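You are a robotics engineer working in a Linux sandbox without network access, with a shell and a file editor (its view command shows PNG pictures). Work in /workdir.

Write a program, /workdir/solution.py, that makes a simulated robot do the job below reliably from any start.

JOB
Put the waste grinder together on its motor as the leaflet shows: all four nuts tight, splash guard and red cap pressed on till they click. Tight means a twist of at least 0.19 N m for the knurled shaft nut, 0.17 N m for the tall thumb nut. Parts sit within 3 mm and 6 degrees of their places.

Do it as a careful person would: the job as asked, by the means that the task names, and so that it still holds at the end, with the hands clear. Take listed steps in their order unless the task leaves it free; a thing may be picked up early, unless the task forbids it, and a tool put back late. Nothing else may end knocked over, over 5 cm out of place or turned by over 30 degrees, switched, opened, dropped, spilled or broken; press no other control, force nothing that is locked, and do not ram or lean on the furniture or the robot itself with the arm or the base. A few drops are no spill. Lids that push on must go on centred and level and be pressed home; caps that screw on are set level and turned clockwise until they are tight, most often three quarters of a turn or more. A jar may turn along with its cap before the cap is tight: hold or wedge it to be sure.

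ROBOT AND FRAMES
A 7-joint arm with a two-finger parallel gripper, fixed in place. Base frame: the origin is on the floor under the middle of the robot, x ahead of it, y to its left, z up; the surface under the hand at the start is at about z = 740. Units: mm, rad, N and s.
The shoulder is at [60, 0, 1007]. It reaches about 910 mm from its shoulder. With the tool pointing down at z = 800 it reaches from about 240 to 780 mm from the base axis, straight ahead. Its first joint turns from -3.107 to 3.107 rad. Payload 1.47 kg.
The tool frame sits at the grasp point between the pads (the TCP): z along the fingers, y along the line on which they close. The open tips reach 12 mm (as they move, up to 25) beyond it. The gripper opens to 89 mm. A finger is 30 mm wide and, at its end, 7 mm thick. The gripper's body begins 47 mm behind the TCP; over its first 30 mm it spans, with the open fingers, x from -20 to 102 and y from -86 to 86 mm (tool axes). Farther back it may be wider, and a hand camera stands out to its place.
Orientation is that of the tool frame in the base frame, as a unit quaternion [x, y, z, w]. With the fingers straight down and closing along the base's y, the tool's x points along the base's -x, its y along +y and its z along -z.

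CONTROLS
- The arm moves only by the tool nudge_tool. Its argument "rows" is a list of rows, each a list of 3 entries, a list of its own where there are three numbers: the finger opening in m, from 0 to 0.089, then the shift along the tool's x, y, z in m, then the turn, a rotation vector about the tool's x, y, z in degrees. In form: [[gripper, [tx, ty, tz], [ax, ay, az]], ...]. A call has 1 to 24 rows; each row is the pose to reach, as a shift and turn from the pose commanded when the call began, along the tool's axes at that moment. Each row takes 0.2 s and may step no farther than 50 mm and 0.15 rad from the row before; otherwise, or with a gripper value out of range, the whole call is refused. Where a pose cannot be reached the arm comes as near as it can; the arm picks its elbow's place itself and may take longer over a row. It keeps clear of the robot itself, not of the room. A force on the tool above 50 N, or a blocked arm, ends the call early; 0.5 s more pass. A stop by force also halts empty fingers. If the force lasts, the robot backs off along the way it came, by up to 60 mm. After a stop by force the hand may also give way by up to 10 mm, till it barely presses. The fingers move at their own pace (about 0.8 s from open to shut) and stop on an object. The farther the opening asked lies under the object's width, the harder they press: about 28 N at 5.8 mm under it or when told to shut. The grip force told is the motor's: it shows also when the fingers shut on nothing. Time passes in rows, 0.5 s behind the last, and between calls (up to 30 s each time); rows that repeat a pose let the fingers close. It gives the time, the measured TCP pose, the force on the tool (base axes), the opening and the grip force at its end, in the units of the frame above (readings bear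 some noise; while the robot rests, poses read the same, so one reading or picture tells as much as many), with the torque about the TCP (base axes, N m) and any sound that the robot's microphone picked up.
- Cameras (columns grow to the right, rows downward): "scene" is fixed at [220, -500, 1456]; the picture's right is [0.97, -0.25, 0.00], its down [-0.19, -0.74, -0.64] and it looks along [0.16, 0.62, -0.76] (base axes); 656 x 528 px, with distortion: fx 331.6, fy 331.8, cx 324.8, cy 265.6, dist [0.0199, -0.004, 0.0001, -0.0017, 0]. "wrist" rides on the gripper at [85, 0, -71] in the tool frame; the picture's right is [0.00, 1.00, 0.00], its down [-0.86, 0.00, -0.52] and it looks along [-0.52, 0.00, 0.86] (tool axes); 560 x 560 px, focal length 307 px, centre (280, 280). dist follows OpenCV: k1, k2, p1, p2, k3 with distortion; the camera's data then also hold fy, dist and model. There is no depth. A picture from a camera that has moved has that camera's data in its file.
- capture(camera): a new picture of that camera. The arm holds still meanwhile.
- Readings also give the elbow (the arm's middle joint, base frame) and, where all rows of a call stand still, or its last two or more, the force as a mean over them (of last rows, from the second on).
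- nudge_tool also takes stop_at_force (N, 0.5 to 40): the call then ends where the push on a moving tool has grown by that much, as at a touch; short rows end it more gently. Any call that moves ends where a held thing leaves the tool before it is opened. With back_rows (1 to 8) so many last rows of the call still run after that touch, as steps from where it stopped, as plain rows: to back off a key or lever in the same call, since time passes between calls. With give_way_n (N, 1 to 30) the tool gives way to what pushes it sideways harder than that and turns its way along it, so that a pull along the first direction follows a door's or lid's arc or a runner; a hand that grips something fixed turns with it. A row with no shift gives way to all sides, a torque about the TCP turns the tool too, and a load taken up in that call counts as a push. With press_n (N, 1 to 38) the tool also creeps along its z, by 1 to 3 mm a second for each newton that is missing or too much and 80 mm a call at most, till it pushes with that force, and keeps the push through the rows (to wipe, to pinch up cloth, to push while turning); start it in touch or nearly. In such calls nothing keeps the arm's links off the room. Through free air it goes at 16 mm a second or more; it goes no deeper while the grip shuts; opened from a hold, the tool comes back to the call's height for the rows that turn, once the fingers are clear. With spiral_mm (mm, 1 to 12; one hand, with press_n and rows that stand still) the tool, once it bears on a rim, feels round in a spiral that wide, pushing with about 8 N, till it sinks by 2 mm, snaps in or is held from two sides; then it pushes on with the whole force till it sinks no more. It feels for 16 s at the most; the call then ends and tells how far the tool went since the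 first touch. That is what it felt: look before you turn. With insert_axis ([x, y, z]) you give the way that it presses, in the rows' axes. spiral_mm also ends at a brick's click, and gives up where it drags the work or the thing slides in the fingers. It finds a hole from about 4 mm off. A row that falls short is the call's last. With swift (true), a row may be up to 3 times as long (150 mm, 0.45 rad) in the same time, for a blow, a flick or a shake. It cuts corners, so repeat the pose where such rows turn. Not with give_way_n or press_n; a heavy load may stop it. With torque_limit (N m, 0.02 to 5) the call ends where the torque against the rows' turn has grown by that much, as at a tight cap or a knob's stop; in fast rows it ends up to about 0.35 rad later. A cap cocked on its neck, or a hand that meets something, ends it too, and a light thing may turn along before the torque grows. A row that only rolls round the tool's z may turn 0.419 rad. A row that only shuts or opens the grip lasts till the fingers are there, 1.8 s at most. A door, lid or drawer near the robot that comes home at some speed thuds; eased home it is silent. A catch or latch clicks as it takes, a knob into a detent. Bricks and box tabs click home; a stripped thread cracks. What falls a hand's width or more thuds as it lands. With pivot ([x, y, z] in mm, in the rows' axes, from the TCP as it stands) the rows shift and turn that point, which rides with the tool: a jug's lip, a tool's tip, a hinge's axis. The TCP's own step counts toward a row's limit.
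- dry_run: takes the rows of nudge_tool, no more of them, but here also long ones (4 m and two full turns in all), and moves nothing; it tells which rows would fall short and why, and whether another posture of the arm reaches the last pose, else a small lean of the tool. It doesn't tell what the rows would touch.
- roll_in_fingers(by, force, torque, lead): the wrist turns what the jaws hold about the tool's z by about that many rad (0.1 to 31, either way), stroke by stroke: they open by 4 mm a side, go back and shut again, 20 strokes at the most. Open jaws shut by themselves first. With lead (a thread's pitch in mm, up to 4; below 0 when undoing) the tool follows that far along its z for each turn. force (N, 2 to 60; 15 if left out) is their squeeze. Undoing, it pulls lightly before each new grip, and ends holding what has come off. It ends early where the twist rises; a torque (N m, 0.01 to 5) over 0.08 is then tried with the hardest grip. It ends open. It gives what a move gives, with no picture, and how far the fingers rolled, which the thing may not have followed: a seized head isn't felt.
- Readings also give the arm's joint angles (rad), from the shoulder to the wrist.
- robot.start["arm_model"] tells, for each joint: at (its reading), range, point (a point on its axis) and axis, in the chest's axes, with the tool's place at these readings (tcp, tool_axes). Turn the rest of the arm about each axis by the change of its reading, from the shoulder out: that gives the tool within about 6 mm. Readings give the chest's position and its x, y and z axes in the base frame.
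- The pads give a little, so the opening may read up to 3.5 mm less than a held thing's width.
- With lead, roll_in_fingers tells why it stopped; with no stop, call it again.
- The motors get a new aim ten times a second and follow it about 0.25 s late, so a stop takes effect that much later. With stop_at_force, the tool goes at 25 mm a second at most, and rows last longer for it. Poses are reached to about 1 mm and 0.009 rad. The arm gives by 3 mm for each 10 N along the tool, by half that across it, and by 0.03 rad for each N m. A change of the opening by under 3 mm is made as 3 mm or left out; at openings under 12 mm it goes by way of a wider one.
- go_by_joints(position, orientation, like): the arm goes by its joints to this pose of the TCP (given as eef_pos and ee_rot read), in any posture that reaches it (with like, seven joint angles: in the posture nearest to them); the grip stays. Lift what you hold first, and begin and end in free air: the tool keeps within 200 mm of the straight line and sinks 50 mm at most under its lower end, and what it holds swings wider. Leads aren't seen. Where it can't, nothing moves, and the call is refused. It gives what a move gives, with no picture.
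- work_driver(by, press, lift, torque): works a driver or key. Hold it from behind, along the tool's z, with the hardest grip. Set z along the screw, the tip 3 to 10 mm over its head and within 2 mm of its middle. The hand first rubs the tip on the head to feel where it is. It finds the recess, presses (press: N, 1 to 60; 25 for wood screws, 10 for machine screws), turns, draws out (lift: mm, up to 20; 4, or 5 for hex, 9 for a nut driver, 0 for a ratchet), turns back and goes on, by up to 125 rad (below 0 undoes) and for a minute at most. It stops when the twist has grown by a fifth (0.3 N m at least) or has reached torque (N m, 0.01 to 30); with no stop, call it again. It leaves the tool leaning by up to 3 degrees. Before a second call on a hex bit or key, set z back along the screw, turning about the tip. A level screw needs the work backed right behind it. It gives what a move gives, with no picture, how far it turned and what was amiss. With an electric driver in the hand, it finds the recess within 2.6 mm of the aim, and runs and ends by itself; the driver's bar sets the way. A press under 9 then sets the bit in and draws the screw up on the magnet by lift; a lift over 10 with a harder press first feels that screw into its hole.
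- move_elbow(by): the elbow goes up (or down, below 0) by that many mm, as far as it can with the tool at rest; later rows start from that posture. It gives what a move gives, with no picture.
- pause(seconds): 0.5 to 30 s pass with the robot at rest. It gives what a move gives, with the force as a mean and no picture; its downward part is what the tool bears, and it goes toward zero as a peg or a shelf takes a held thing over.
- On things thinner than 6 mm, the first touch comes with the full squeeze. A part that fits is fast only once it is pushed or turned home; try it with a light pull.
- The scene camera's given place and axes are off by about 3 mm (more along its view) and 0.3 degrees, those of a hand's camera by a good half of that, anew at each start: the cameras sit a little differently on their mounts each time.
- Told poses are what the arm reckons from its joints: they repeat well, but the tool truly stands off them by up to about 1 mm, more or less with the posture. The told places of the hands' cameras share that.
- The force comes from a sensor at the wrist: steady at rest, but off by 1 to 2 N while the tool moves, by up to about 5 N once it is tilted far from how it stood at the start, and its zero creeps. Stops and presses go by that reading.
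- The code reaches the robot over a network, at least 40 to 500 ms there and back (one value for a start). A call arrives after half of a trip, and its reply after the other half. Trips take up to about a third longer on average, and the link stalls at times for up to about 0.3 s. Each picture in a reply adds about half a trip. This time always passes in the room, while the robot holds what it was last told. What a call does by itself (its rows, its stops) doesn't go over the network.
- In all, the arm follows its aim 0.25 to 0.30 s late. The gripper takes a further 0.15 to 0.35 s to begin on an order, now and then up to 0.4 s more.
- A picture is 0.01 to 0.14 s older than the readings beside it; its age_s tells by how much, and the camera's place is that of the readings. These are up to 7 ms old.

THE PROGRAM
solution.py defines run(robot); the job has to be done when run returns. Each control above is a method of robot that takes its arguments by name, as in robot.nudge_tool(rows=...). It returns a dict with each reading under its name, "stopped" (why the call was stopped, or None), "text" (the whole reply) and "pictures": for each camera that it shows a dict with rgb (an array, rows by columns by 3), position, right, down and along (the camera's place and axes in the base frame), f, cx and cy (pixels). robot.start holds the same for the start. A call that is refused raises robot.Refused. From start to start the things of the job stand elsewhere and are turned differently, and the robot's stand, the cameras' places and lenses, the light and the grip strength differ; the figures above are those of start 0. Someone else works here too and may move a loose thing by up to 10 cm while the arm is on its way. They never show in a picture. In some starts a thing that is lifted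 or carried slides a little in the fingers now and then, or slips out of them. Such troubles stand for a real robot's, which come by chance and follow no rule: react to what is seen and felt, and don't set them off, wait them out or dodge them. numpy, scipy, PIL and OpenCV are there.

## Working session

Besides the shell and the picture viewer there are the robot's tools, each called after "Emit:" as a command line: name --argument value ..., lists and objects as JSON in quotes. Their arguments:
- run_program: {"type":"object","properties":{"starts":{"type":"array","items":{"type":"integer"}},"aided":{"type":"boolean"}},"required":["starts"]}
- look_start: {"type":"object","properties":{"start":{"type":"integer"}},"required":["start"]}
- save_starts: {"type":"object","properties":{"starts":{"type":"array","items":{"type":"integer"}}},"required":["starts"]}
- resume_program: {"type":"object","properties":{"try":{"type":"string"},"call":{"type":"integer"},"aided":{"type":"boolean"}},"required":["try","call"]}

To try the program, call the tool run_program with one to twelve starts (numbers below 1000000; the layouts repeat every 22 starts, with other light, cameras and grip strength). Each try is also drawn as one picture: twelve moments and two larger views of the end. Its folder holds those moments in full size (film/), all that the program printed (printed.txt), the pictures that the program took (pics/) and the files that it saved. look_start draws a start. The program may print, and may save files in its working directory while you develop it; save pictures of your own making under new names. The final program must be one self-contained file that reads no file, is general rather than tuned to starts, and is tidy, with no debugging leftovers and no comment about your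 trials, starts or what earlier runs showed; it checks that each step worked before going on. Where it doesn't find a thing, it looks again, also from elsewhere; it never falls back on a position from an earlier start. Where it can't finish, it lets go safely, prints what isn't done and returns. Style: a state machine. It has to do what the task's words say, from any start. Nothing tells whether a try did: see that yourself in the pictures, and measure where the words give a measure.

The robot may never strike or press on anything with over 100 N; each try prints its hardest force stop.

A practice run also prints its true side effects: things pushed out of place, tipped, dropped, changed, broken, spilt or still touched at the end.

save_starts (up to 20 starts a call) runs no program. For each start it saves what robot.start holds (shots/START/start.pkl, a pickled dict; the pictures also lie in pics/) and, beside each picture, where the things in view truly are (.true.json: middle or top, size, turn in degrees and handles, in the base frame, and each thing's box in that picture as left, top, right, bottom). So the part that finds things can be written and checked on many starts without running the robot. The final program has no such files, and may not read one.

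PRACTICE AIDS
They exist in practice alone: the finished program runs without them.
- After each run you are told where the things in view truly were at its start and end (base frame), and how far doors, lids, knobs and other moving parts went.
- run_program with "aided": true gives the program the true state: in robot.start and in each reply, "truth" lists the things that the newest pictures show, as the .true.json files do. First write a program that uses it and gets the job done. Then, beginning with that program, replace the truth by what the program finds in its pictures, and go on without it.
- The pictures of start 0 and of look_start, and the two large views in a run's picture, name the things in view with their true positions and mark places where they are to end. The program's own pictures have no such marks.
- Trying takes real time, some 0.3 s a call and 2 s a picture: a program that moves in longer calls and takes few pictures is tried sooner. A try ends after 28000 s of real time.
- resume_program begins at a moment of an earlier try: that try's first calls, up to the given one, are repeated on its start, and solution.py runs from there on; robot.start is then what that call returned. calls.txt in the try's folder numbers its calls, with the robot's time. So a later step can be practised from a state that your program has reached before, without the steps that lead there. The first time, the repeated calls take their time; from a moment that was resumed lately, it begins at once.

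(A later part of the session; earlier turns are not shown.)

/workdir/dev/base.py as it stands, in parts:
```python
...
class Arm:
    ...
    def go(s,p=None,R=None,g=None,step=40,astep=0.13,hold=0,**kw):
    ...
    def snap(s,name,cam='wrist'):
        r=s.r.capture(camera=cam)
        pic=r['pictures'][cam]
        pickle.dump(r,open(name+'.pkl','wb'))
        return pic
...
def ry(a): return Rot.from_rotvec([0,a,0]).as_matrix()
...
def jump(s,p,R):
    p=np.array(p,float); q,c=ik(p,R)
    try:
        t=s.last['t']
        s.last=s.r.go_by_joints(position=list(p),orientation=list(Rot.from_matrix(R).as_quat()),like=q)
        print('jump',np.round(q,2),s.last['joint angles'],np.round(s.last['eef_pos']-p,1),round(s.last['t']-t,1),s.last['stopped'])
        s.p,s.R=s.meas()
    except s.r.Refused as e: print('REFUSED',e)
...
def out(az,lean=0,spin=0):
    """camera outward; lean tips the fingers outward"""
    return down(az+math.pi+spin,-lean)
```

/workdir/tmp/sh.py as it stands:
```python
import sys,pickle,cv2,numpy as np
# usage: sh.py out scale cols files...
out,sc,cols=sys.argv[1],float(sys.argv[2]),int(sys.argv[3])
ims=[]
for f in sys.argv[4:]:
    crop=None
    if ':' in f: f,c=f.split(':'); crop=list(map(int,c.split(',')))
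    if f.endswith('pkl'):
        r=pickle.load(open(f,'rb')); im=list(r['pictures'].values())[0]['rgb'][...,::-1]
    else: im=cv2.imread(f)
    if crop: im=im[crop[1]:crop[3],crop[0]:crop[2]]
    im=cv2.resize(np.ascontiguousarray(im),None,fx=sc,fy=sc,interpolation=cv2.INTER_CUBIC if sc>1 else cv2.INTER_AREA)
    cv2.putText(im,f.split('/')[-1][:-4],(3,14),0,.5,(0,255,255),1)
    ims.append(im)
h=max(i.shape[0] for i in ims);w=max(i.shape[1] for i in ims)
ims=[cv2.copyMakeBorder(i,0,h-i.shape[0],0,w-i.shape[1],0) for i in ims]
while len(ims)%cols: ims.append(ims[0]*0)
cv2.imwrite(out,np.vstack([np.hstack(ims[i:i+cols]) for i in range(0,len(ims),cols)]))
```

Emit:
run_program --starts '[0]' --aided true

```text
start 0: the program ran to its end; ended at 140 s after 78 calls; force stops 1, the hardest at 50 N; side effects: none; picture: runs/008_start0/film.png
truly, at the start (base frame, mm): shaft seal middle [294.0, 265.0, 744.0], turned -108.0 degrees; shaft spacer middle [276.0, -207.0, 745.0], turned -5.0 degrees; spinning plate middle [449.0, -269.0, 748.0], turned 83.0 degrees; swivel lug middle [370.0, 162.0, 746.0], turned 48.0 degrees; swivel lug middle [423.0, -143.0, 746.0], turned -17.0 degrees; grind ring middle [672.0, -250.0, 760.0], turned 107.0 degrees; grinder hopper middle [560.0, 254.0, 781.0], turned -87.0 degrees; knurled shaft nut middle [632.0, -73.0, 748.0], turned 90.0 degrees; tall thumb nut middle [276.0, 98.0, 750.0], turned -141.0 degrees; tall thumb nut middle [332.0, -300.0, 751.0], turned -174.0 degrees; tall thumb nut middle [363.0, 53.0, 751.0], turned 147.0 degrees; splash guard middle [395.0, 275.0, 748.0], turned 111.0 degrees; inlet cap middle [349.0, -70.0, 749.0], turned 41.0 degrees; grinder motor middle [507.0, 50.0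, 814.0], turned -90.0 degrees; nut holder middle [328.0, -175.0, 751.0], turned -90.0 degrees
truly, at the end (base frame, mm): shaft seal middle [294.0, 265.0, 744.0], turned -108.0 degrees; shaft spacer middle [276.0, -207.0, 745.0], turned -5.0 degrees; spinning plate middle [449.0, -269.0, 748.0], turned 83.0 degrees; swivel lug middle [370.0, 162.0, 746.0], turned 48.0 degrees; swivel lug middle [423.0, -143.0, 746.0], turned -17.0 degrees; grind ring middle [672.0, -250.0, 760.0], turned 107.0 degrees; grinder hopper middle [560.0, 254.0, 781.0], turned -87.0 degrees; knurled shaft nut middle [632.0, -73.0, 748.0], turned 90.0 degrees; tall thumb nut middle [276.0, 98.0, 750.0], turned -141.0 degrees; tall thumb nut middle [332.0, -300.0, 751.0], turned -174.0 degrees; tall thumb nut middle [363.0, 53.0, 751.0], turned 147.0 degrees; splash guard middle [395.0, 275.0, 748.0], turned 111.0 degrees; inlet cap middle [349.0, -70.0, 749.0], turned 41.0 degrees; grinder motor middle [508.0, 50.0, 814.0], turned -90.0 degrees; nut holder middle [328.0, -175.0, 751.0], turned -90.0 degrees; leaflet middle [776.0, 97.0, 873.0], turned -88.0 degrees
3, 0.2, 0.6] 71.7
    [519.7, -129.6, 764.4] [-0.1, 0.1, 0.4] 73.1
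jump [ 0.11 -0.02  0.    2.18  0.    0.99  0.11] [-0.07, -0.024, 0.178, 2.18, 0.003, 0.984, 0.106] [ 0.5 -1.3 -0.1] 2.1 None
jump [ 0.11 -0.02  0.    2.18  0.    0.99 -1.09] [-0.049, -0.026, 0.159, 2.182, 0.007, 0.983, -1.093] [-0.2  0.  -0.3] 3.1 None
jump [ 0.11 -0.02  0.    2.18  0.    0.99 -2.29] [-0.03, -0.024, 0.138, 2.18, 0.009, 0.986, -2.299] [-0.2  0.1 -0.1] 2.3 None
jump [ 0.11 -0.02  0.    2.18  0.    0.99  2.51] [-0.063, -0.023, 0.175, 2.178, 0.003, 0.988, 2.512] [-0.1  0.6 -0.1] 6.3 None
jump [ 0.11 -0.02  0.    2.18  0.    0.99  1.31] [-0.044, -0.023, 0.155, 2.178, 0.002, 0.988, 1.311] [ 0.   0.4 -0.1] 2.3 None
jump [ 0.11 -0.09  0.    2.04  0.    1.19  0.11] [-0.014, -0.089, 0.12, 2.046, 0.014, 1.182, 0.101] [0.2 0.5 0. ] 2.3 None
jump [ 0.11 -0.09  0.    2.04  0.    1.19 -1.89] [0.066, -0.087, 0.042, 2.044, 0.005, 1.182, -1.897] [ 0.1 -0.4 -0.3] 3.2 None
jump [ 0.11 -0.09  0.    2.04  0.    1.19  2.11] [0.113, -0.082, -0.002, 2.037, 0.002, 1.189, 2.108] [ 0.6  0.  -0.3] 5.4 None
jump [ 0.11 -0.07  0.    2.09  0.    1.13  0.11] [0.168, -0.07, -0.058, 2.08, 0.0, 1.133, 0.113] [ 0.4 -0.5  0. ] 3.2 None
1.4 [0.209, -0.08, -0.093, 2.094, -0.014, 1.122, -1.283] [89.1, 1.0, 1302.9]
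2.8 [0.253, -0.079, -0.134, 2.091, -0.019, 1.124, -2.681] [89.8, 0.0, 1303.1]
0 [0.147, -0.073, -0.031, 2.086, -0.009, 1.131, 0.115] [90.9, 2.9, 1303.0]
-2.8 [0.044, -0.077, 0.07, 2.089, -0.002, 1.126, 2.909] [90.1, 4.9, 1303.2]
0 [0.129, -0.08, -0.014, 2.094, -0.005, 1.121, 0.113] [88.9, 2.9, 1303.0]
STOP stopped in row 4: the force on the tool passed its limit at 50 N (the readings are from after the stop); the commanded pose is now the measured one
STOP stopped in row 12: the force on the tool changed by as much as was asked; the commanded pose now lies on the row's line, as far along as the tool got
t: 137.4
eef_pos: [415.9, 49.4, 861.3]
ee_rot: [1.0, 0.002, -0.01, 0.003]
contact_force: [-2.8, -0.2, 1.7]
moment: [0.02, 0.03, -0.01]
opening: 0.0
grasp_force: 0.1
joint angles: [0.133, -0.188, 0.007, 2.569, -0.003, 0.782, 0.138]
elbow: [56.9, -0.1, 1305.0]
joints allow a turn about the tool's z of: [2.967, -3.316]
chest position: [-0.0, 0.1, 1007.1]
chest axes: [[1.0, 0.0, 0.0001], [0.0, 1.0, 0.0], [-0.0001, 0.0, 1.0]]
stops so far: 1, the hardest at 50 N
stopped in row 12: the force on the tool changed by as much as was asked; the commanded pose now lies on the row's line, as far along as the tool got
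```

```bash
cd /workdir; head -48 runs/008_start0/printed.txt | cut -c1-200; python3 tmp/sh.py tmp/b.png 1 4 runs/008_start0/grip{0,1,2,3}.pkl:130,50,530,450 runs/008_start0/gripw{0,1,2,3}.pkl:80,160,480,560
```

```text
jump [ 0.   -0.29  0.    1.96  0.    1.47  0.  ] [0.002, -0.288, -0.003, 1.955, 0.0, 1.478, 0.0] [ 0.6 -0.2  0.2] 3.1 None
t: 3.1
eef_pos: [450.6, -0.2, 1100.2]
ee_rot: [1.0, 0.0, -0.002, 0.0]
contact_force: [0.0, -0.1, 0.2]
moment: [0.01, 0.0, -0.02]
opening: 88.8
grasp_force: 0.1
joint angles: [0.002, -0.288, -0.003, 1.955, 0.0, 1.478, 0.0]
elbow: [27.0, 0.0, 1303.1]
chest position: [0.1, 0.1, 1007.1]
chest axes: [[1.0, 0.0, 0.0], [0.0, 1.0, 0.0], [0.0, 0.0, 1.0]]
jump [-0.94 -0.2   0.    1.73  0.    1.61 -0.04] [-0.908, -0.199, -0.03, 1.724, -0.009, 1.616, -0.038] [-0.6 -0.4  0.4] 1.9 None
jump [-0.32 -0.17  0.    2.28  0.    1.04 -0.32] [-0.318, -0.175, -0.002, 2.281, -0.005, 1.035, -0.321] [0.4 0.4 0.4] 2.5 None
STOP stopped in row 21: the force on the tool changed by as much as was asked; the commanded pose now lies on the row's line, as far along as the tool got
89 88.8 [519.3, -129.9, 752.3] [-0.1, 0.3, 0.8] 27.7
    [519.3, -130.1, 752.4] [0.1, 0.2, 0.8] 29.2
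STOP stopped in row 15: the force on the tool changed by as much as was asked; the commanded pose now lies on the row's line, as far along as the tool got
60 60.0 [520.5, -129.7, 761.2] [0.2, 0.0, 0.7] 35.4
    [520.4, -129.7, 761.2] [-0.1, 0.0, 0.6] 36.8
STOP stopped in row 13: the force on the tool changed by as much as was asked; the commanded pose now lies on the row's line, as far along as the tool got
40 40.1 [519.7, -129.9, 764.3] [0.0, -0.2, 0.6] 42.6
    [519.7, -129.9, 764.4] [0.0, 0.0, 0.2] 44.1
STOP stopped in row 12: the force on the tool changed by as much as was asked; the commanded pose now lies on the row's line, as far along as the tool got
30 30.0 [520.1, -130.2, 765.1] [-0.2, 0.3, 0.7] 49.8
    [520.2, -130.3, 765.1] [0.0, 0.2, 0.3] 51.3
STOP stopped in row 12: the force on the tool changed by as much as was asked; the commanded pose now lies on the row's line, as far along as the tool got
20 19.9 [519.5, -130.3, 765.3] [-0.2, 0.2, 0.8] 57.0
    [519.5, -130.3, 765.3] [-0.1, 0.3, 0.6] 58.5
STOP stopped in row 13: the force on the tool changed by as much as was asked; the commanded pose now lies on the row's line, as far along as the tool got
10 10.1 [521.1, -129.7, 765.0] [-0.3, 0.1, 0.6] 64.3
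    [521.3, -129.8, 765.0] [-0.1, 0.0, 0.3] 65.7
STOP stopped in row 13: the force on the tool changed by as much as was asked; the commanded pose now lies on the row's line, as far along as the tool got
0 0.0 [519.6, -129.5, 764.4] [-0.3, 0.2, 0.6] 71.7
    [519.7, -129.6, 764.4] [-0.1, 0.1, 0.4] 73.1
jump [ 0.11 -0.02  0.    2.18  0.    0.99  0.11] [-0.07, -0.024, 0.178, 2.18, 0.003, 0.984, 0.106] [ 0.5 -1.3 -0.1] 2.1 None
jump [ 0.11 -0.02  0.    2.18  0.    0.99 -1.09] [-0.049, -0.026, 0.159, 2.182, 0.007, 0.983, -1.093] [-0.2  0.  -0.3] 3.1 None
jump [ 0.11 -0.02  0.    2.18  0.    0.99 -2.29] [-0.03, -0.024, 0.138, 2.18, 0.009, 0.986, -2.299] [-0.2  0.1 -0.1] 2.3 None
jump [ 0.11 -0.02  0.    2.18  0.    0.99  2.51] [-0.063, -0.023, 0.175, 2.178, 0.003, 0.988, 2.512] [-0.1  0.6 -0.1] 6.3 None
jump [ 0.11 -0.02  0.    2.18  0.    0.99  1.31] [-0.044, -0.023, 0.155, 2.178, 0.002, 0.988, 1.311] [ 0.   0.4 -0.1] 2.3 None
jump [ 0.11 -0.09  0.    2.04  0.    1.19  0.11] [-0.014, -0.089, 0.12, 2.046, 0.014, 1.182, 0.101] [0.2 0.5 0. ] 2.3 None
jump [ 0.11 -0.09  0.    2.04  0.    1.19 -1.89] [0.066, -0.087, 0.042, 2.044, 0.005, 1.182, -1.897] [ 0.1 -0.4 -0.3] 3.2 None
jump [ 0.11 -0.09  0.    2.04  0.    1.19  2.11] [0.113, -0.082, -0.002, 2.037, 0.002, 1.189, 2.108] [ 0.6  0.  -0.3] 5.4 None
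jump [ 0.11 -0.07  0.    2.09  0.    1.13  0.11] [0.168, -0.07, -0.058, 2.08, 0.0, 1.133, 0.113] [ 0.4 -0.5  0. ] 3.2 None
1.4 [0.209, -0.08, -0.093, 2.094, -0.014, 1.122, -1.283] [89.1, 1.0, 1302.9]
2.8 [0.253, -0.079, -0.134, 2.091, -0.019, 1.124, -2.681] [89.8, 0.0, 1303.1]
0 [0.147, -0.073, -0.031, 2.086, -0.009, 1.131, 0.115] [90.9, 2.9, 1303.0]
-2.8 [0.044, -0.077, 0.07, 2.089, -0.002, 1.126, 2.909] [90.1, 4.9, 1303.2]
```

View /workdir/tmp/b.png

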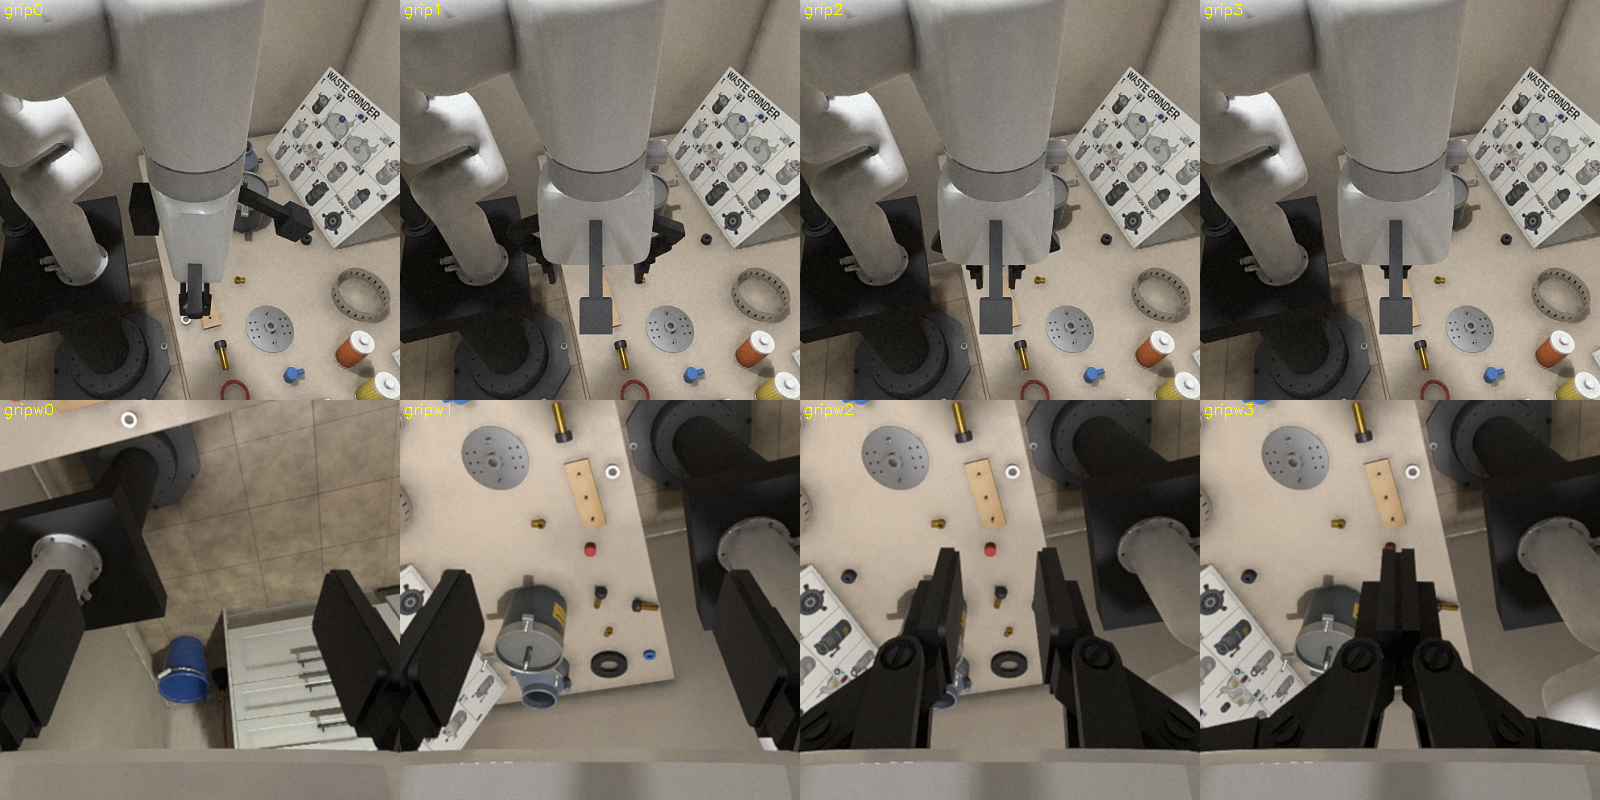

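```bash
cd /workdir; python3 tmp/sh.py tmp/b.png 1.5 3 runs/008_start0/m{0,1,2,5,6,7}.pkl:90,120,470,460; python3 tmp/sh.py tmp/a.png 5 3 runs/005_start0/motA.pkl:230,200,330,300 runs/005_start0/motB.pkl:230,200,330,300 runs/005_start0/motB.pkl:50,145,150,245
```

```text
(no output)
```

View /workdir/tmp/b.png

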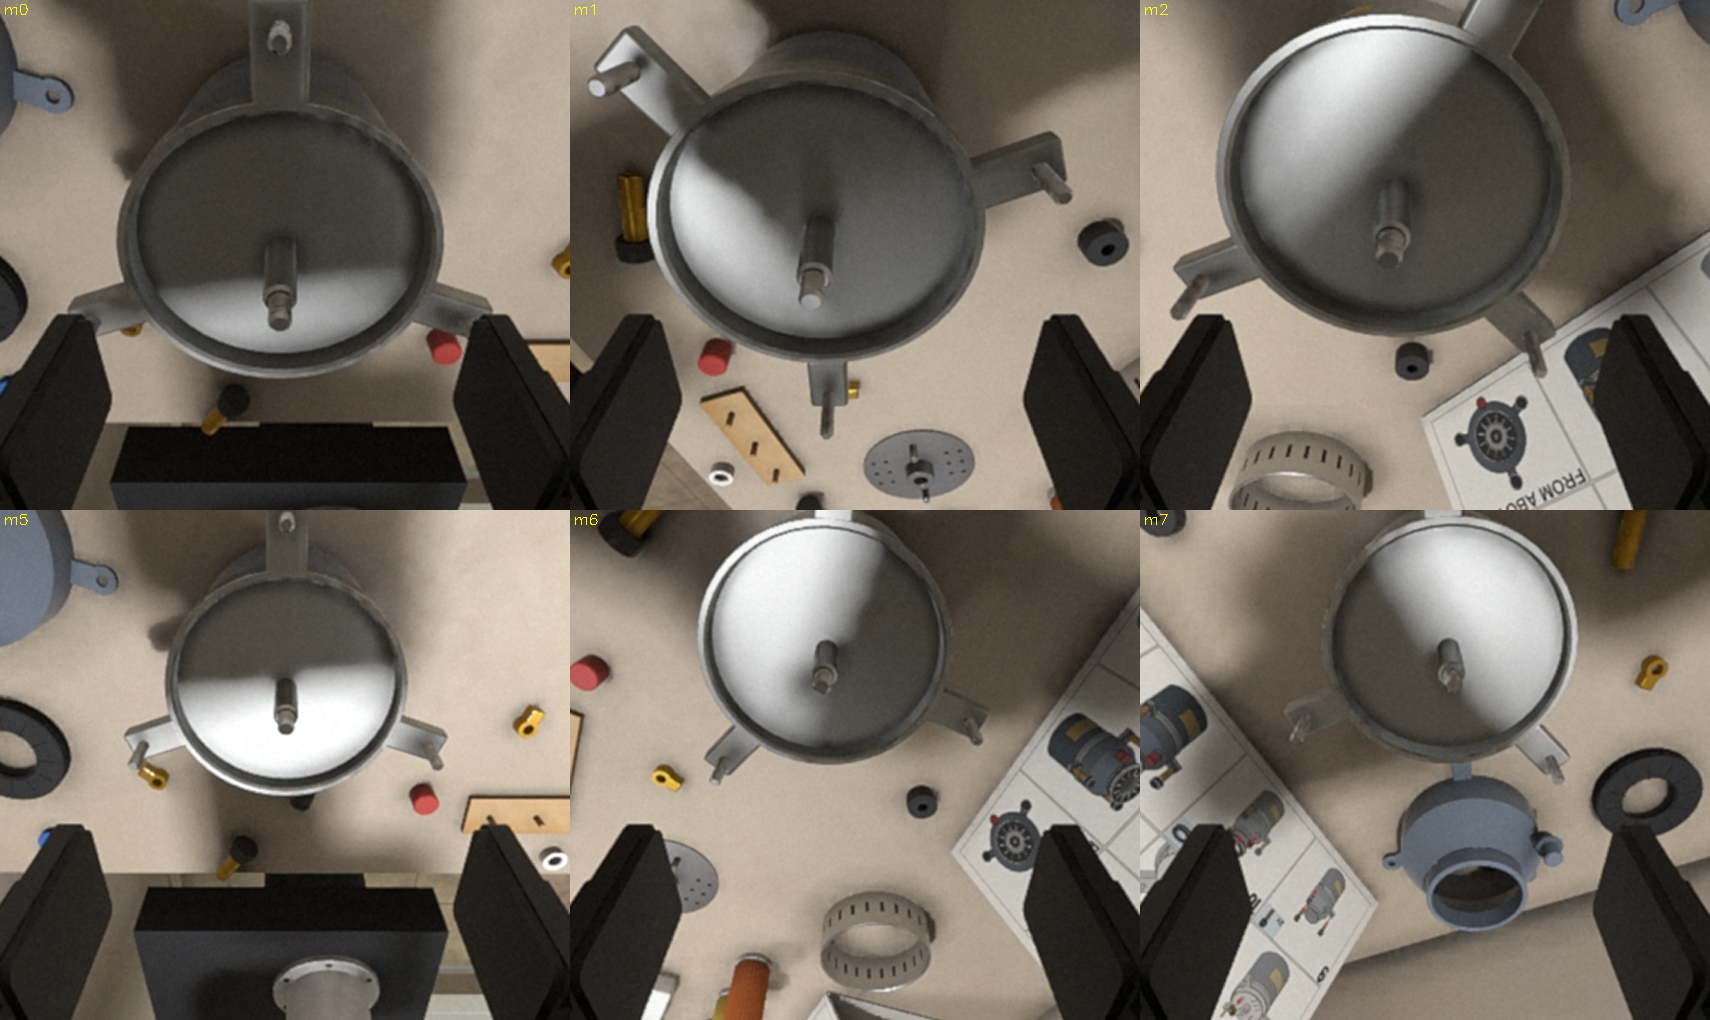

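View /workdir/tmp/a.png

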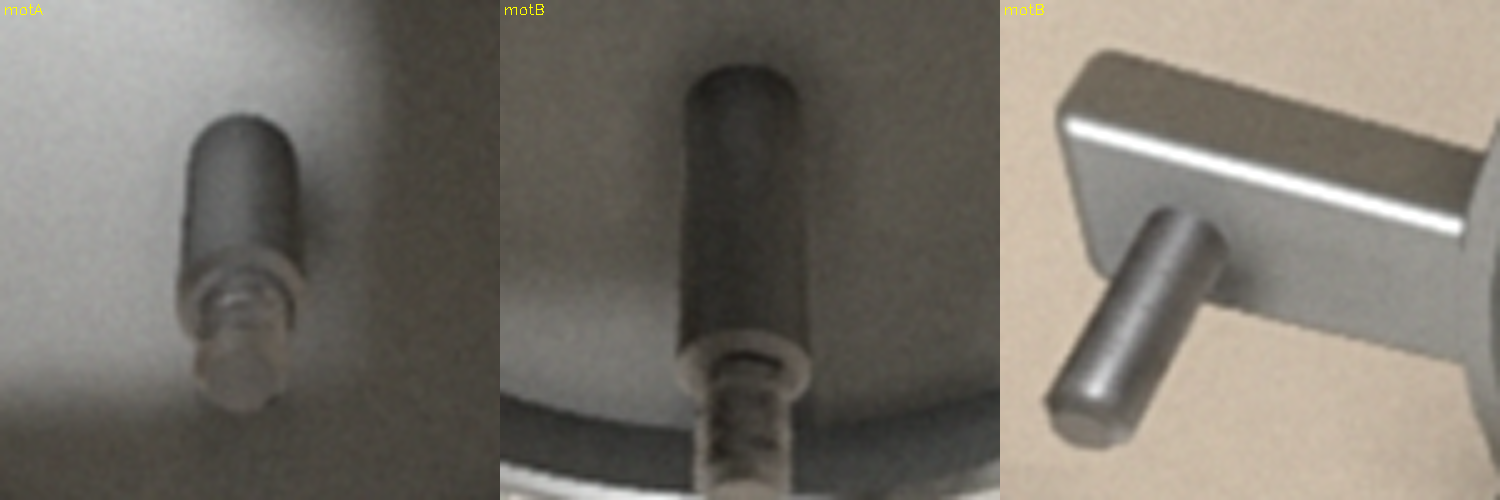

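```bash
cd /workdir
cat > dev/vis.py <<'E'
import math
import numpy as np, cv2
from scipy.spatial.transform import Rotation

def unit(v):
    v=np.asarray(v,float); return v/np.maximum(np.linalg.norm(v,axis=-1,keepdims=True),1e-9)
def turn(v): return Rotation.from_rotvec(v).as_matrix()
def rz(a): return turn([0,0,a])
class Tube:
    def __init__(s,r,z0,z1,bore=0.,x=0.,y=0.,top=None,n=None):
        s.r,s.z0,s.z1,s.bore,s.c,s.top=r,z0,z1,bore,np.array([x,y,0.]),r if top is None else top
        s.n=n or int(np.clip(round(r*2.5),16,120))
    def inside(s,P):
        d=np.hypot(P[...,0]-s.c[0],P[...,1]-s.c[1]); z=P[...,2]
        return (z>s.z0-.02)&(z<s.z1+.02)&(d>=s.bore)&(d<s.r+(s.top-s.r)*(z-s.z0)/(s.z1-s.z0))
    def edges(s,eye):
        a=np.arange(s.n)*2*np.pi/s.n; U=np.stack([np.cos(a),np.sin(a),0*a],1); V=np.stack([-np.sin(a),np.cos(a),0*a],1)
        X,T=[],[]
        for r,z in [(s.r,s.z0),(s.top,s.z1)]+[(s.bore,s.z0),(s.bore,s.z1)]*int(s.bore>0):
            X.append(s.c+U*r+[0,0,z]);T.append(V)
        e=eye-s.c; k=(s.r+(s.top-s.r)*(e[2]-s.z0)/(s.z1-s.z0))/max(np.hypot(e[0],e[1]),1e-6)
        m=max(3,s.n//4); t=((np.arange(m)+.5)/m)[:,None]
        for sg in (1,-1):
            b=math.atan2(e[1],e[0])+sg*math.acos(np.clip(k,-1,1)); u=np.array([math.cos(b),math.sin(b),0])
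            p0=s.c+u*s.r+[0,0,s.z0];p1=s.c+u*s.top+[0,0,s.z1]
            X.append(p0+t*(p1-p0)); T.append(np.tile(unit(p1-p0)*(abs(k)<1),(m,1)))
        return np.vstack(X),np.vstack(T)
class Bar:
    def __init__(s,x0,x1,half,z0,z1,yaw=0.,n=12):
        s.lo,s.hi,s.R,s.n=np.array([x0,-half,z0],float),np.array([x1,half,z1],float),rz(yaw),n
    def inside(s,P):
        Q=P@s.R; return np.all((Q>s.lo-.02)&(Q<s.hi+.02),-1)
    def edges(s,eye):
        X,T=[],[]
        for ax in range(3):
            m=s.n if ax<2 else 2
            for i in (0,1):
                for j in (0,1):
                    u=np.zeros((m,3));u[:,ax]=(np.arange(m)+1)/(m+1);u[:,(ax+1)%3]=i;u[:,(ax+2)%3]=j
                    X.append(s.lo+u*(s.hi-s.lo));T.append(np.tile(np.eye(3)[ax],(m,1)))
        return np.vstack(X)@s.R.T,np.vstack(T)@s.R.T
STEPS=np.r_[0.6,1.2,2:30:1.,30:170:3.]
def outline(solids,eye,seen=True):
    E=[q.edges(eye) for q in solids]; X=np.vstack([e[0] for e in E]);T=np.vstack([e[1] for e in E])
    if not seen: return X,T
    P=X[:,None]+unit(eye-X)[:,None]*STEPS[:,None]
    ok=np.abs(T).sum(1)>0
    for q in solids: ok&=~q.inside(P).any(1)
    return X,T,ok
CAM_T=np.array([85.03,0,-70.27]); 
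CAM_R=np.array([[0,1,0],[-.856,0,-.517],[-.517,0,.856]])
def reach(g): return math.sqrt(52**2-((g-20)/2)**2)-26.7
class View:
    def __init__(s,pic,opening):
        s.rgb=pic['rgb']; s.f,s.c=pic['f'],np.array([pic['cx'],pic['cy']])
        s.C0=np.array(pic['position'],float); s.M0=Rotation.from_matrix([pic['right'],pic['down'],pic['along']]).as_matrix()
        s.img=cv2.GaussianBlur(s.rgb.astype(np.float32),(0,0),.7)
        s.mount(np.zeros(6))
        s.free=np.ones(s.rgb.shape[:2],np.uint8); s.free[500:]=0
        tip=reach(opening)
        for side in (1,-1):
            for x,y0,y1,z0,z1 in [(15.5,0,7.5,-14,0),(16,0,13,-45,-14),(18,4,28,-48,-30),(18,0,55,-85,-48)]:
                P=np.array([[a,side*(opening/2+b),tip+c] for a in (x,-x) for b in (y0,y1) for c in (z0,z1)])
                Q=(P-CAM_T)@CAM_R.T
                cv2.fillConvexPoly(s.free,cv2.convexHull((s.c+s.f*Q[:,:2]/Q[:,2:]).astype(np.int32)),0)
        s.free=cv2.erode(s.free,np.ones((13,13),np.uint8),borderValue=0)
    def mount(s,m):
        s.C=s.C0+s.M0.T@m[:3]; s.M=turn(m[3:])@s.M0
    def project(s,X):
        Q=(X-s.C)@s.M.T
        return s.c+s.f*Q[...,:2]/np.maximum(Q[...,2:],1e-3)
    def ray(s,uv):
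        uv=np.asarray(uv,float)
        return unit(np.concatenate([(uv-s.c)/s.f,np.ones(uv.shape[:-1]+(1,))],-1)@s.M)
    def at(s,uv,z):
        d=s.ray(uv); return s.C+d*((z-s.C[2])/d[...,2:])
    def sample(s,img,uv,interp=cv2.INTER_LINEAR):
        uv=np.clip(uv,-10,2000).astype(np.float32); return cv2.remap(img,uv[...,0],uv[...,1],interp,borderValue=0)
    def match(s,X,T,w):
        uv=s.project(X); t=unit(s.project(X+T*.1)-uv); n=np.stack([-t[:,1],t[:,0]],1)
        o=np.arange(-w-1.5,w+1.6,.5)
        P=uv[:,None]+n[:,None]*o[:,None]
        I=sum(s.sample(s.img,P+t[:,None]*k) for k in (-1.5,0,1.5))/3
        G=np.linalg.norm(I[:,2:]-I[:,:-2],axis=2)/(I[:,1:-1].mean(2)+40); o=o[1:-1]
        pk=(G[:,1:-1]>=G[:,2:])&(G[:,1:-1]>G[:,:-2])
        S=np.sqrt(G[:,1:-1])*pk*np.exp(-.5*(o[1:-1]/(w*.6))**2)
        i=S.argmax(1)+1; k=np.arange(len(X)); a,b,c=G[k,i-1],G[k,i],G[k,i+1]
        d=o[i]+.25*(a-c)/np.minimum(a-2*b+c,-1e-6)
        wt=np.clip((b-.02)/.08,0,1)*(S.max(1)>0)*s.sample(s.free,uv[:,None],cv2.INTER_NEAREST)[:,0]
        return uv+n*np.clip(d,-w-1,w+1)[:,None],n,wt
E
cat > dev/meas.py <<'E'
import sys,pickle; sys.path.insert(0,'/workdir/dev')
from vis import *
np.set_printoptions(precision=2,suppress=True,linewidth=160)
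def V(f):
    r=pickle.load(open('/workdir/runs/'+f+'.pkl','rb')); return View(r['pictures']['wrist'],r['opening'])
def pfit(views,model,P,free,mount=None,fitmount=False,ws=(8,6,4,3,2,2,1.5,1.5)):
    """model(P)->(solids,R,t)"""
    mount=np.zeros(6) if mount is None else mount.copy()
    x=np.r_[[P[k] for k in free],mount if fitmount else []]
    def setup(x):
        Q=dict(P);Q.update(zip(free,x)); m=x[len(free):] if fitmount else mount
        for v in views: v.mount(m)
        return model(Q)
    for w in ws:
        S,R,t=setup(x); D=[]
        for v in views:
            X,T,ok=outline(S,R.T@(v.C-t)); D.append((ok,)+v.match(X[ok]@R.T+t,T[ok]@R.T,w))
        def res(x):
            S,R,t=setup(x)
            return np.concatenate([((v.project(outline(S,R.T@(v.C-t),False)[0][ok]@R.T+t)-q)*n).sum(1) for v,(ok,q,n,_) in zip(views,D)])
        W=np.concatenate([d[3] for d in D])
        r=res(x); J=np.stack([(res(x+e*1e-4)-r)/1e-4 for e in np.eye(len(x))],1); dx=0*x
        for it in range(4):
            ww=W/(1+((r+J@dx)/(w*.3))**2); H=J.T@(J*ww[:,None])+np.eye(len(x))*.3; g=J.T@(ww*r)
            if fitmount:
                pr=np.r_[np.zeros(len(free)),[1/1.**2]*3,[1/.002**2]*3]; H+=np.diag(pr); g+=pr*x
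            dx=-np.linalg.solve(H,g)
        x=x+dx
    setup(x); Q=dict(P);Q.update(zip(free,x))
    print({k:round(float(Q[k]),2) for k in free},'rms %.2f'%np.sqrt((ww*r*r).sum()/ww.sum()),'n',int(ww.sum()),len(ww))
    if fitmount: mount=x[len(free):]; print('mount',mount[:3],np.degrees(mount[3:]))
    return Q,mount
def draw(views,SRt,out,sc=3,cols=3,size=None):
    S,R,t=SRt; ims=[]
    for v in views:
        X,T,ok=outline(S,R.T@(v.C-t)); uv=v.project(X[ok]@R.T+t)
        c=(uv.max(0)+uv.min(0))/2; h=size or (uv.max(0)-uv.min(0)).max()/2+10; N=int(sc); s=N/2/h
        A=np.array([[s,0,N/2-c[0]*s],[0,s,N/2-c[1]*s]])
        im=cv2.warpAffine(v.rgb[...,::-1].copy(),A,(N,N),flags=cv2.INTER_CUBIC)
        im=(255*(im/255.)**.7).astype(np.uint8)
        for p in uv: cv2.circle(im,tuple(map(int,(A@[*p,1])*16)),16,(0,255,0) if v.sample(v.free,p[None,None])[0,0] else (0,0,255),-1,cv2.LINE_AA,4)
        ims.append(im)
    while len(ims)%cols: ims.append(ims[0]*0)
    im=np.vstack([np.hstack(ims[i:i+cols]) for i in range(0,len(ims),cols)])
    if out: cv2.imwrite(out,im)
    return im
E
cat > tmp/m1.py <<'E'
import sys; sys.path.insert(0,'/workdir/dev')
from meas import *
vs=[V(f'008_start0/m{i}') for i in range(8)]+[V(f'005_start0/mot{c}') for c in 'ABC']
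a,b=vs[-3],vs[-2]
def tri(obs):
    A=np.zeros((3,3));b=np.zeros(3)
    for v,uv in obs:
        d=v.ray(uv);M=np.eye(3)-np.outer(d,d);A+=M;b+=M@v.C
    return np.linalg.solve(A,b)-[507,50,740]
print(tri([(a,(87,197)),(b,(68,228)),(vs[-1],(113,191))]),tri([(a,(95,158)),(b,(62,169)),(vs[-1],(128,183))]),tri([(a,(278,275)),(vs[-1],(280,249)),(vs[0],(90+280/1.5,120+320/1.5))]))
def motor(P):
    g=P; S=[Tube(g['ro'],g['zb'],g['zr'],g['ri'],n=120),Tube(g['ri'],g['zb'],g['zf'],n=60),Tube(g['rs'],g['zf'],g['zs'],n=16),Tube(g['rt'],g['zs'],g['zt'],n=16)]
    for an in (0,g['an'],-g['an']):
        S+=[Bar(g['ro']-1,g['re'],g['we'],g['ze0'],g['ze'],an),Tube(g['ru'],g['ze'],g['zu'],x=g['rr']*math.cos(an),y=g['rr']*math.sin(an),n=16)]
    return S,rz(g['yaw']),np.array([g['x'],g['y'],740])
P=dict(x=507,y=50,yaw=0,ro=62,ri=58,zb=96,zr=114,zf=102,rs=6,zs=135,rt=4,zt=149,an=math.radians(110),re=94,we=9,ze0=106,ze=114,ru=3,zu=134,rr=86)
P,m=pfit(vs,motor,P,['x','y','ro','ri','zr','zf','an','re','ze'],fitmount=True)
P,m=pfit(vs,motor,P,[k for k in P if k not in('zt',)],m,fitmount=True,ws=(4,3,3,2,2,1.5,1.5))
draw([vs[i] for i in (1,2,6,8,9,10)],motor(P),'/workdir/tmp/a.png',560)
pickle.dump((P,m),open('/workdir/tmp/mot.pkl','wb'))
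E
python3 tmp/m1.py
```

```text
Traceback (most recent call last):
  File "/workdir/tmp/m1.py", line 3, in <module>
    vs=[V(f'008_start0/m{i}') for i in range(8)]+[V(f'005_start0/mot{c}') for c in 'ABC']
        ~^^^^^^^^^^^^^^^^^^^^
  File "/workdir/dev/meas.py", line 5, in V
    r=pickle.load(open('/workdir/runs/'+f+'.pkl','rb')); return View(r['pictures']['wrist'],r['opening'])
                                                                                            ~^^^^^^^^^^^
KeyError: 'opening'
```

View /workdir/tmp/a.png

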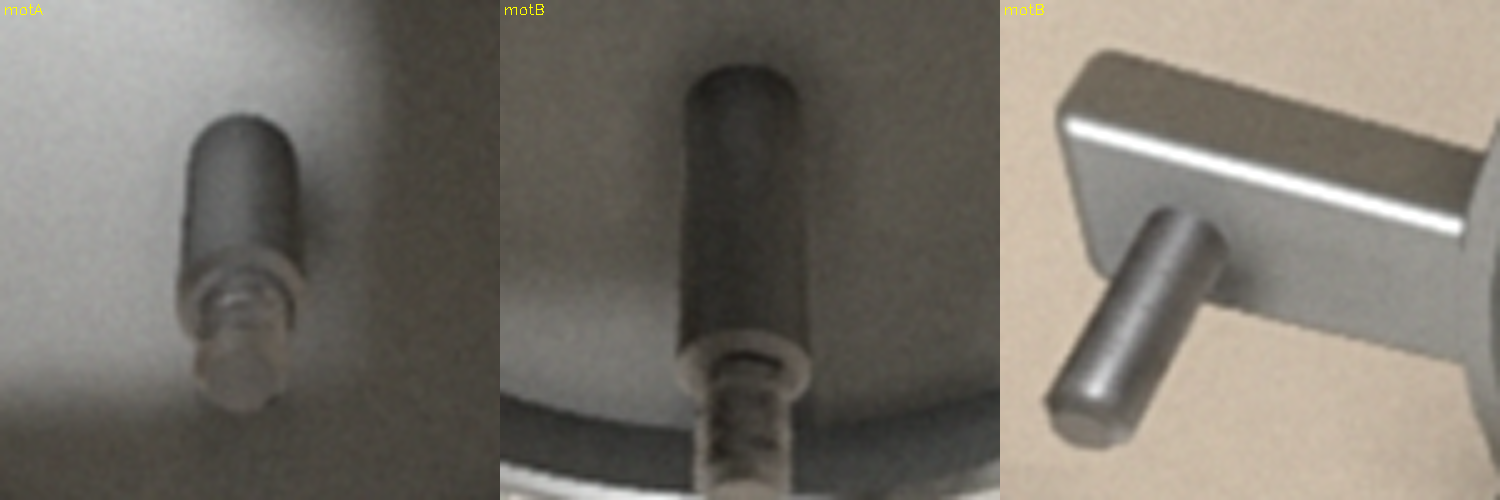

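```bash
cd /workdir; python3 -c "
import pickle
r=pickle.load(open('runs/008_start0/m0.pkl','rb'));print(r.keys(),r['text'])"; sed -i "s/r\['opening'\])/r.get('opening',88.8))/" dev/meas.py; time python3 tmp/m1.py
```

```text
dict_keys(['stopped', 'text', 'taken', 'truth', 'pictures']) taken
[-42.81 -77.76 135.09] [-53.63 -81.5  114.67] [-13.7   -0.33 145.89]
{'x': 503.64, 'y': 50.14, 'ro': 62.32, 'ri': 59.27, 'zr': 109.98, 'zf': 104.98, 'an': 1.88, 're': 94.26, 'ze': 113.08} rms 0.65 n 702 7247
mount [ 0.07 -1.02 -0.85] [ 0.23 -0.09  0.05]
{'x': 501.96, 'y': 50.04, 'yaw': -0.0, 'ro': 61.92, 'ri': 59.33, 'zb': 102.05, 'zr': 109.34, 'zf': 107.02, 'rs': 5.08, 'zs': 137.01, 'rt': 4.99, 'an': 1.88, 're': 93.18, 'we': 8.59, 'ze0': 108.82, 'ze': 113.56, 'ru': 2.41, 'zu': 134.78, 'rr': 84.69} rms 0.62 n 934 7284
mount [ 0.4  -0.31 -0.38] [ 0.23 -0.02 -0.06]
real	0m5.747s
user	0m6.611s
sys	0m0.076s
```

```bash
cd /workdir; sed -i 's/P=dict(x=507,/P=dict(x=492.5,/; s/rr=86/rr=83/; s/re=94/re=91/' tmp/m1.py; python3 tmp/m1.py
```

```text
[-42.81 -77.76 135.09] [-53.63 -81.5  114.67] [-13.7   -0.33 145.89]
{'x': 492.99, 'y': 49.74, 'ro': 62.43, 'ri': 59.45, 'zr': 114.71, 'zf': 101.28, 'an': 1.92, 're': 91.33, 'ze': 114.11} rms 0.46 n 2783 7067
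mount [-0.29 -0.31 -2.18] [ 0.43 -0.38  0.06]
{'x': 493.18, 'y': 49.75, 'yaw': -0.0, 'ro': 62.02, 'ri': 59.06, 'zb': 95.23, 'zr': 114.77, 'zf': 101.55, 'rs': 5.75, 'zs': 134.84, 'rt': 3.21, 'an': 1.92, 're': 90.83, 'we': 8.46, 'ze0': 105.45, 'ze': 114.32, 'ru': 2.91, 'zu': 134.62, 'rr': 82.42} rms 0.45 n 2898 7407
mount [-0.2  -0.09 -1.06] [ 0.37 -0.35 -0.03]
```

View /workdir/tmp/a.png

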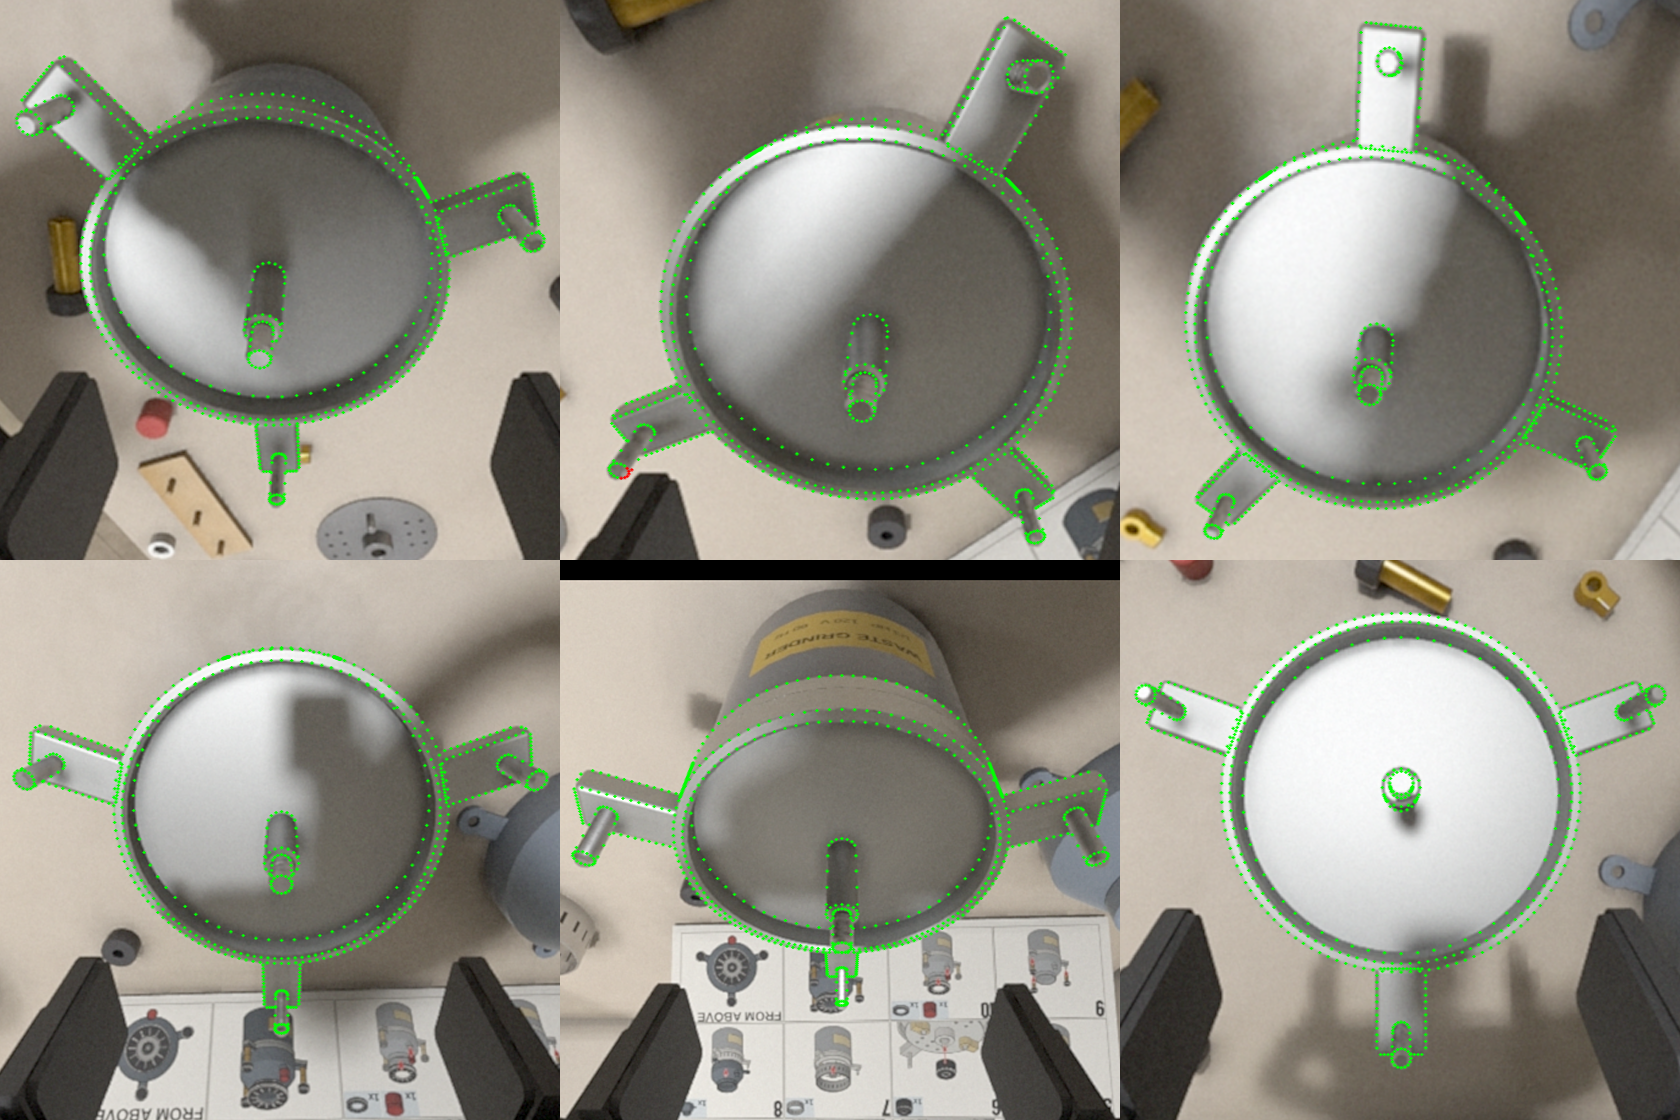

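```bash
cd /workdir; cat > dev/e1.py <<'E'
def run(robot):
    a=Arm(robot)
    T=robot.start['truth']
    def view(t,az,lean,spin,d,name,up=True):
        R=out(az,0,0); R=rz(az)@ry(-lean[0])@Rot.from_rotvec([lean[1],0,0]).as_matrix()@rz(-az)@out(az,0,spin)
        p=np.array(t)-R@np.array([-0.517,0,0.856])*d-R@CAM_T
        if p[2]<a.p[2]-1 or up:
            a.go([a.p[0],a.p[1],max(a.p[2],960)]); a.jump([p[0],p[1],max(p[2],960)],R)
        a.go(p,R); a.snap(name)
    m=[t for t in T if t['name']=='grinder motor'][0]['centre']; m=[m[0]-14.5,m[1],860]
    for k,sp in enumerate((0,2.1,-2.1)): view(m,0,(0,0),sp,170,f'mot{k}')
    done=set()
    for t in T:
        n=t['name'].replace(' ','_')
        if n in done or n in('grinder_motor','resin_cartridge'): continue
        done.add(n)
        c=np.array(t['centre']); az=math.atan2(c[1],c[0]-60); big=t['size'][0]>80
        d=165 if big else 140
        if n=='grinder_hopper': d=190;c[2]+=10
        side=1 if c[1]>0 else -1
        for k,(lean,spin) in enumerate([((.54,0),0),((0,0),-1.6*side-az),((0.15,0),2.7*side),((0.1,0.35*side),-1.6*side-az)]):
            view(c,az,lean,spin,d,f'{n}{k}')
    a.go([a.p[0],a.p[1],1000])
E
cat dev/base.py dev/e1.py > solution.py
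```

```text
(no output)
```

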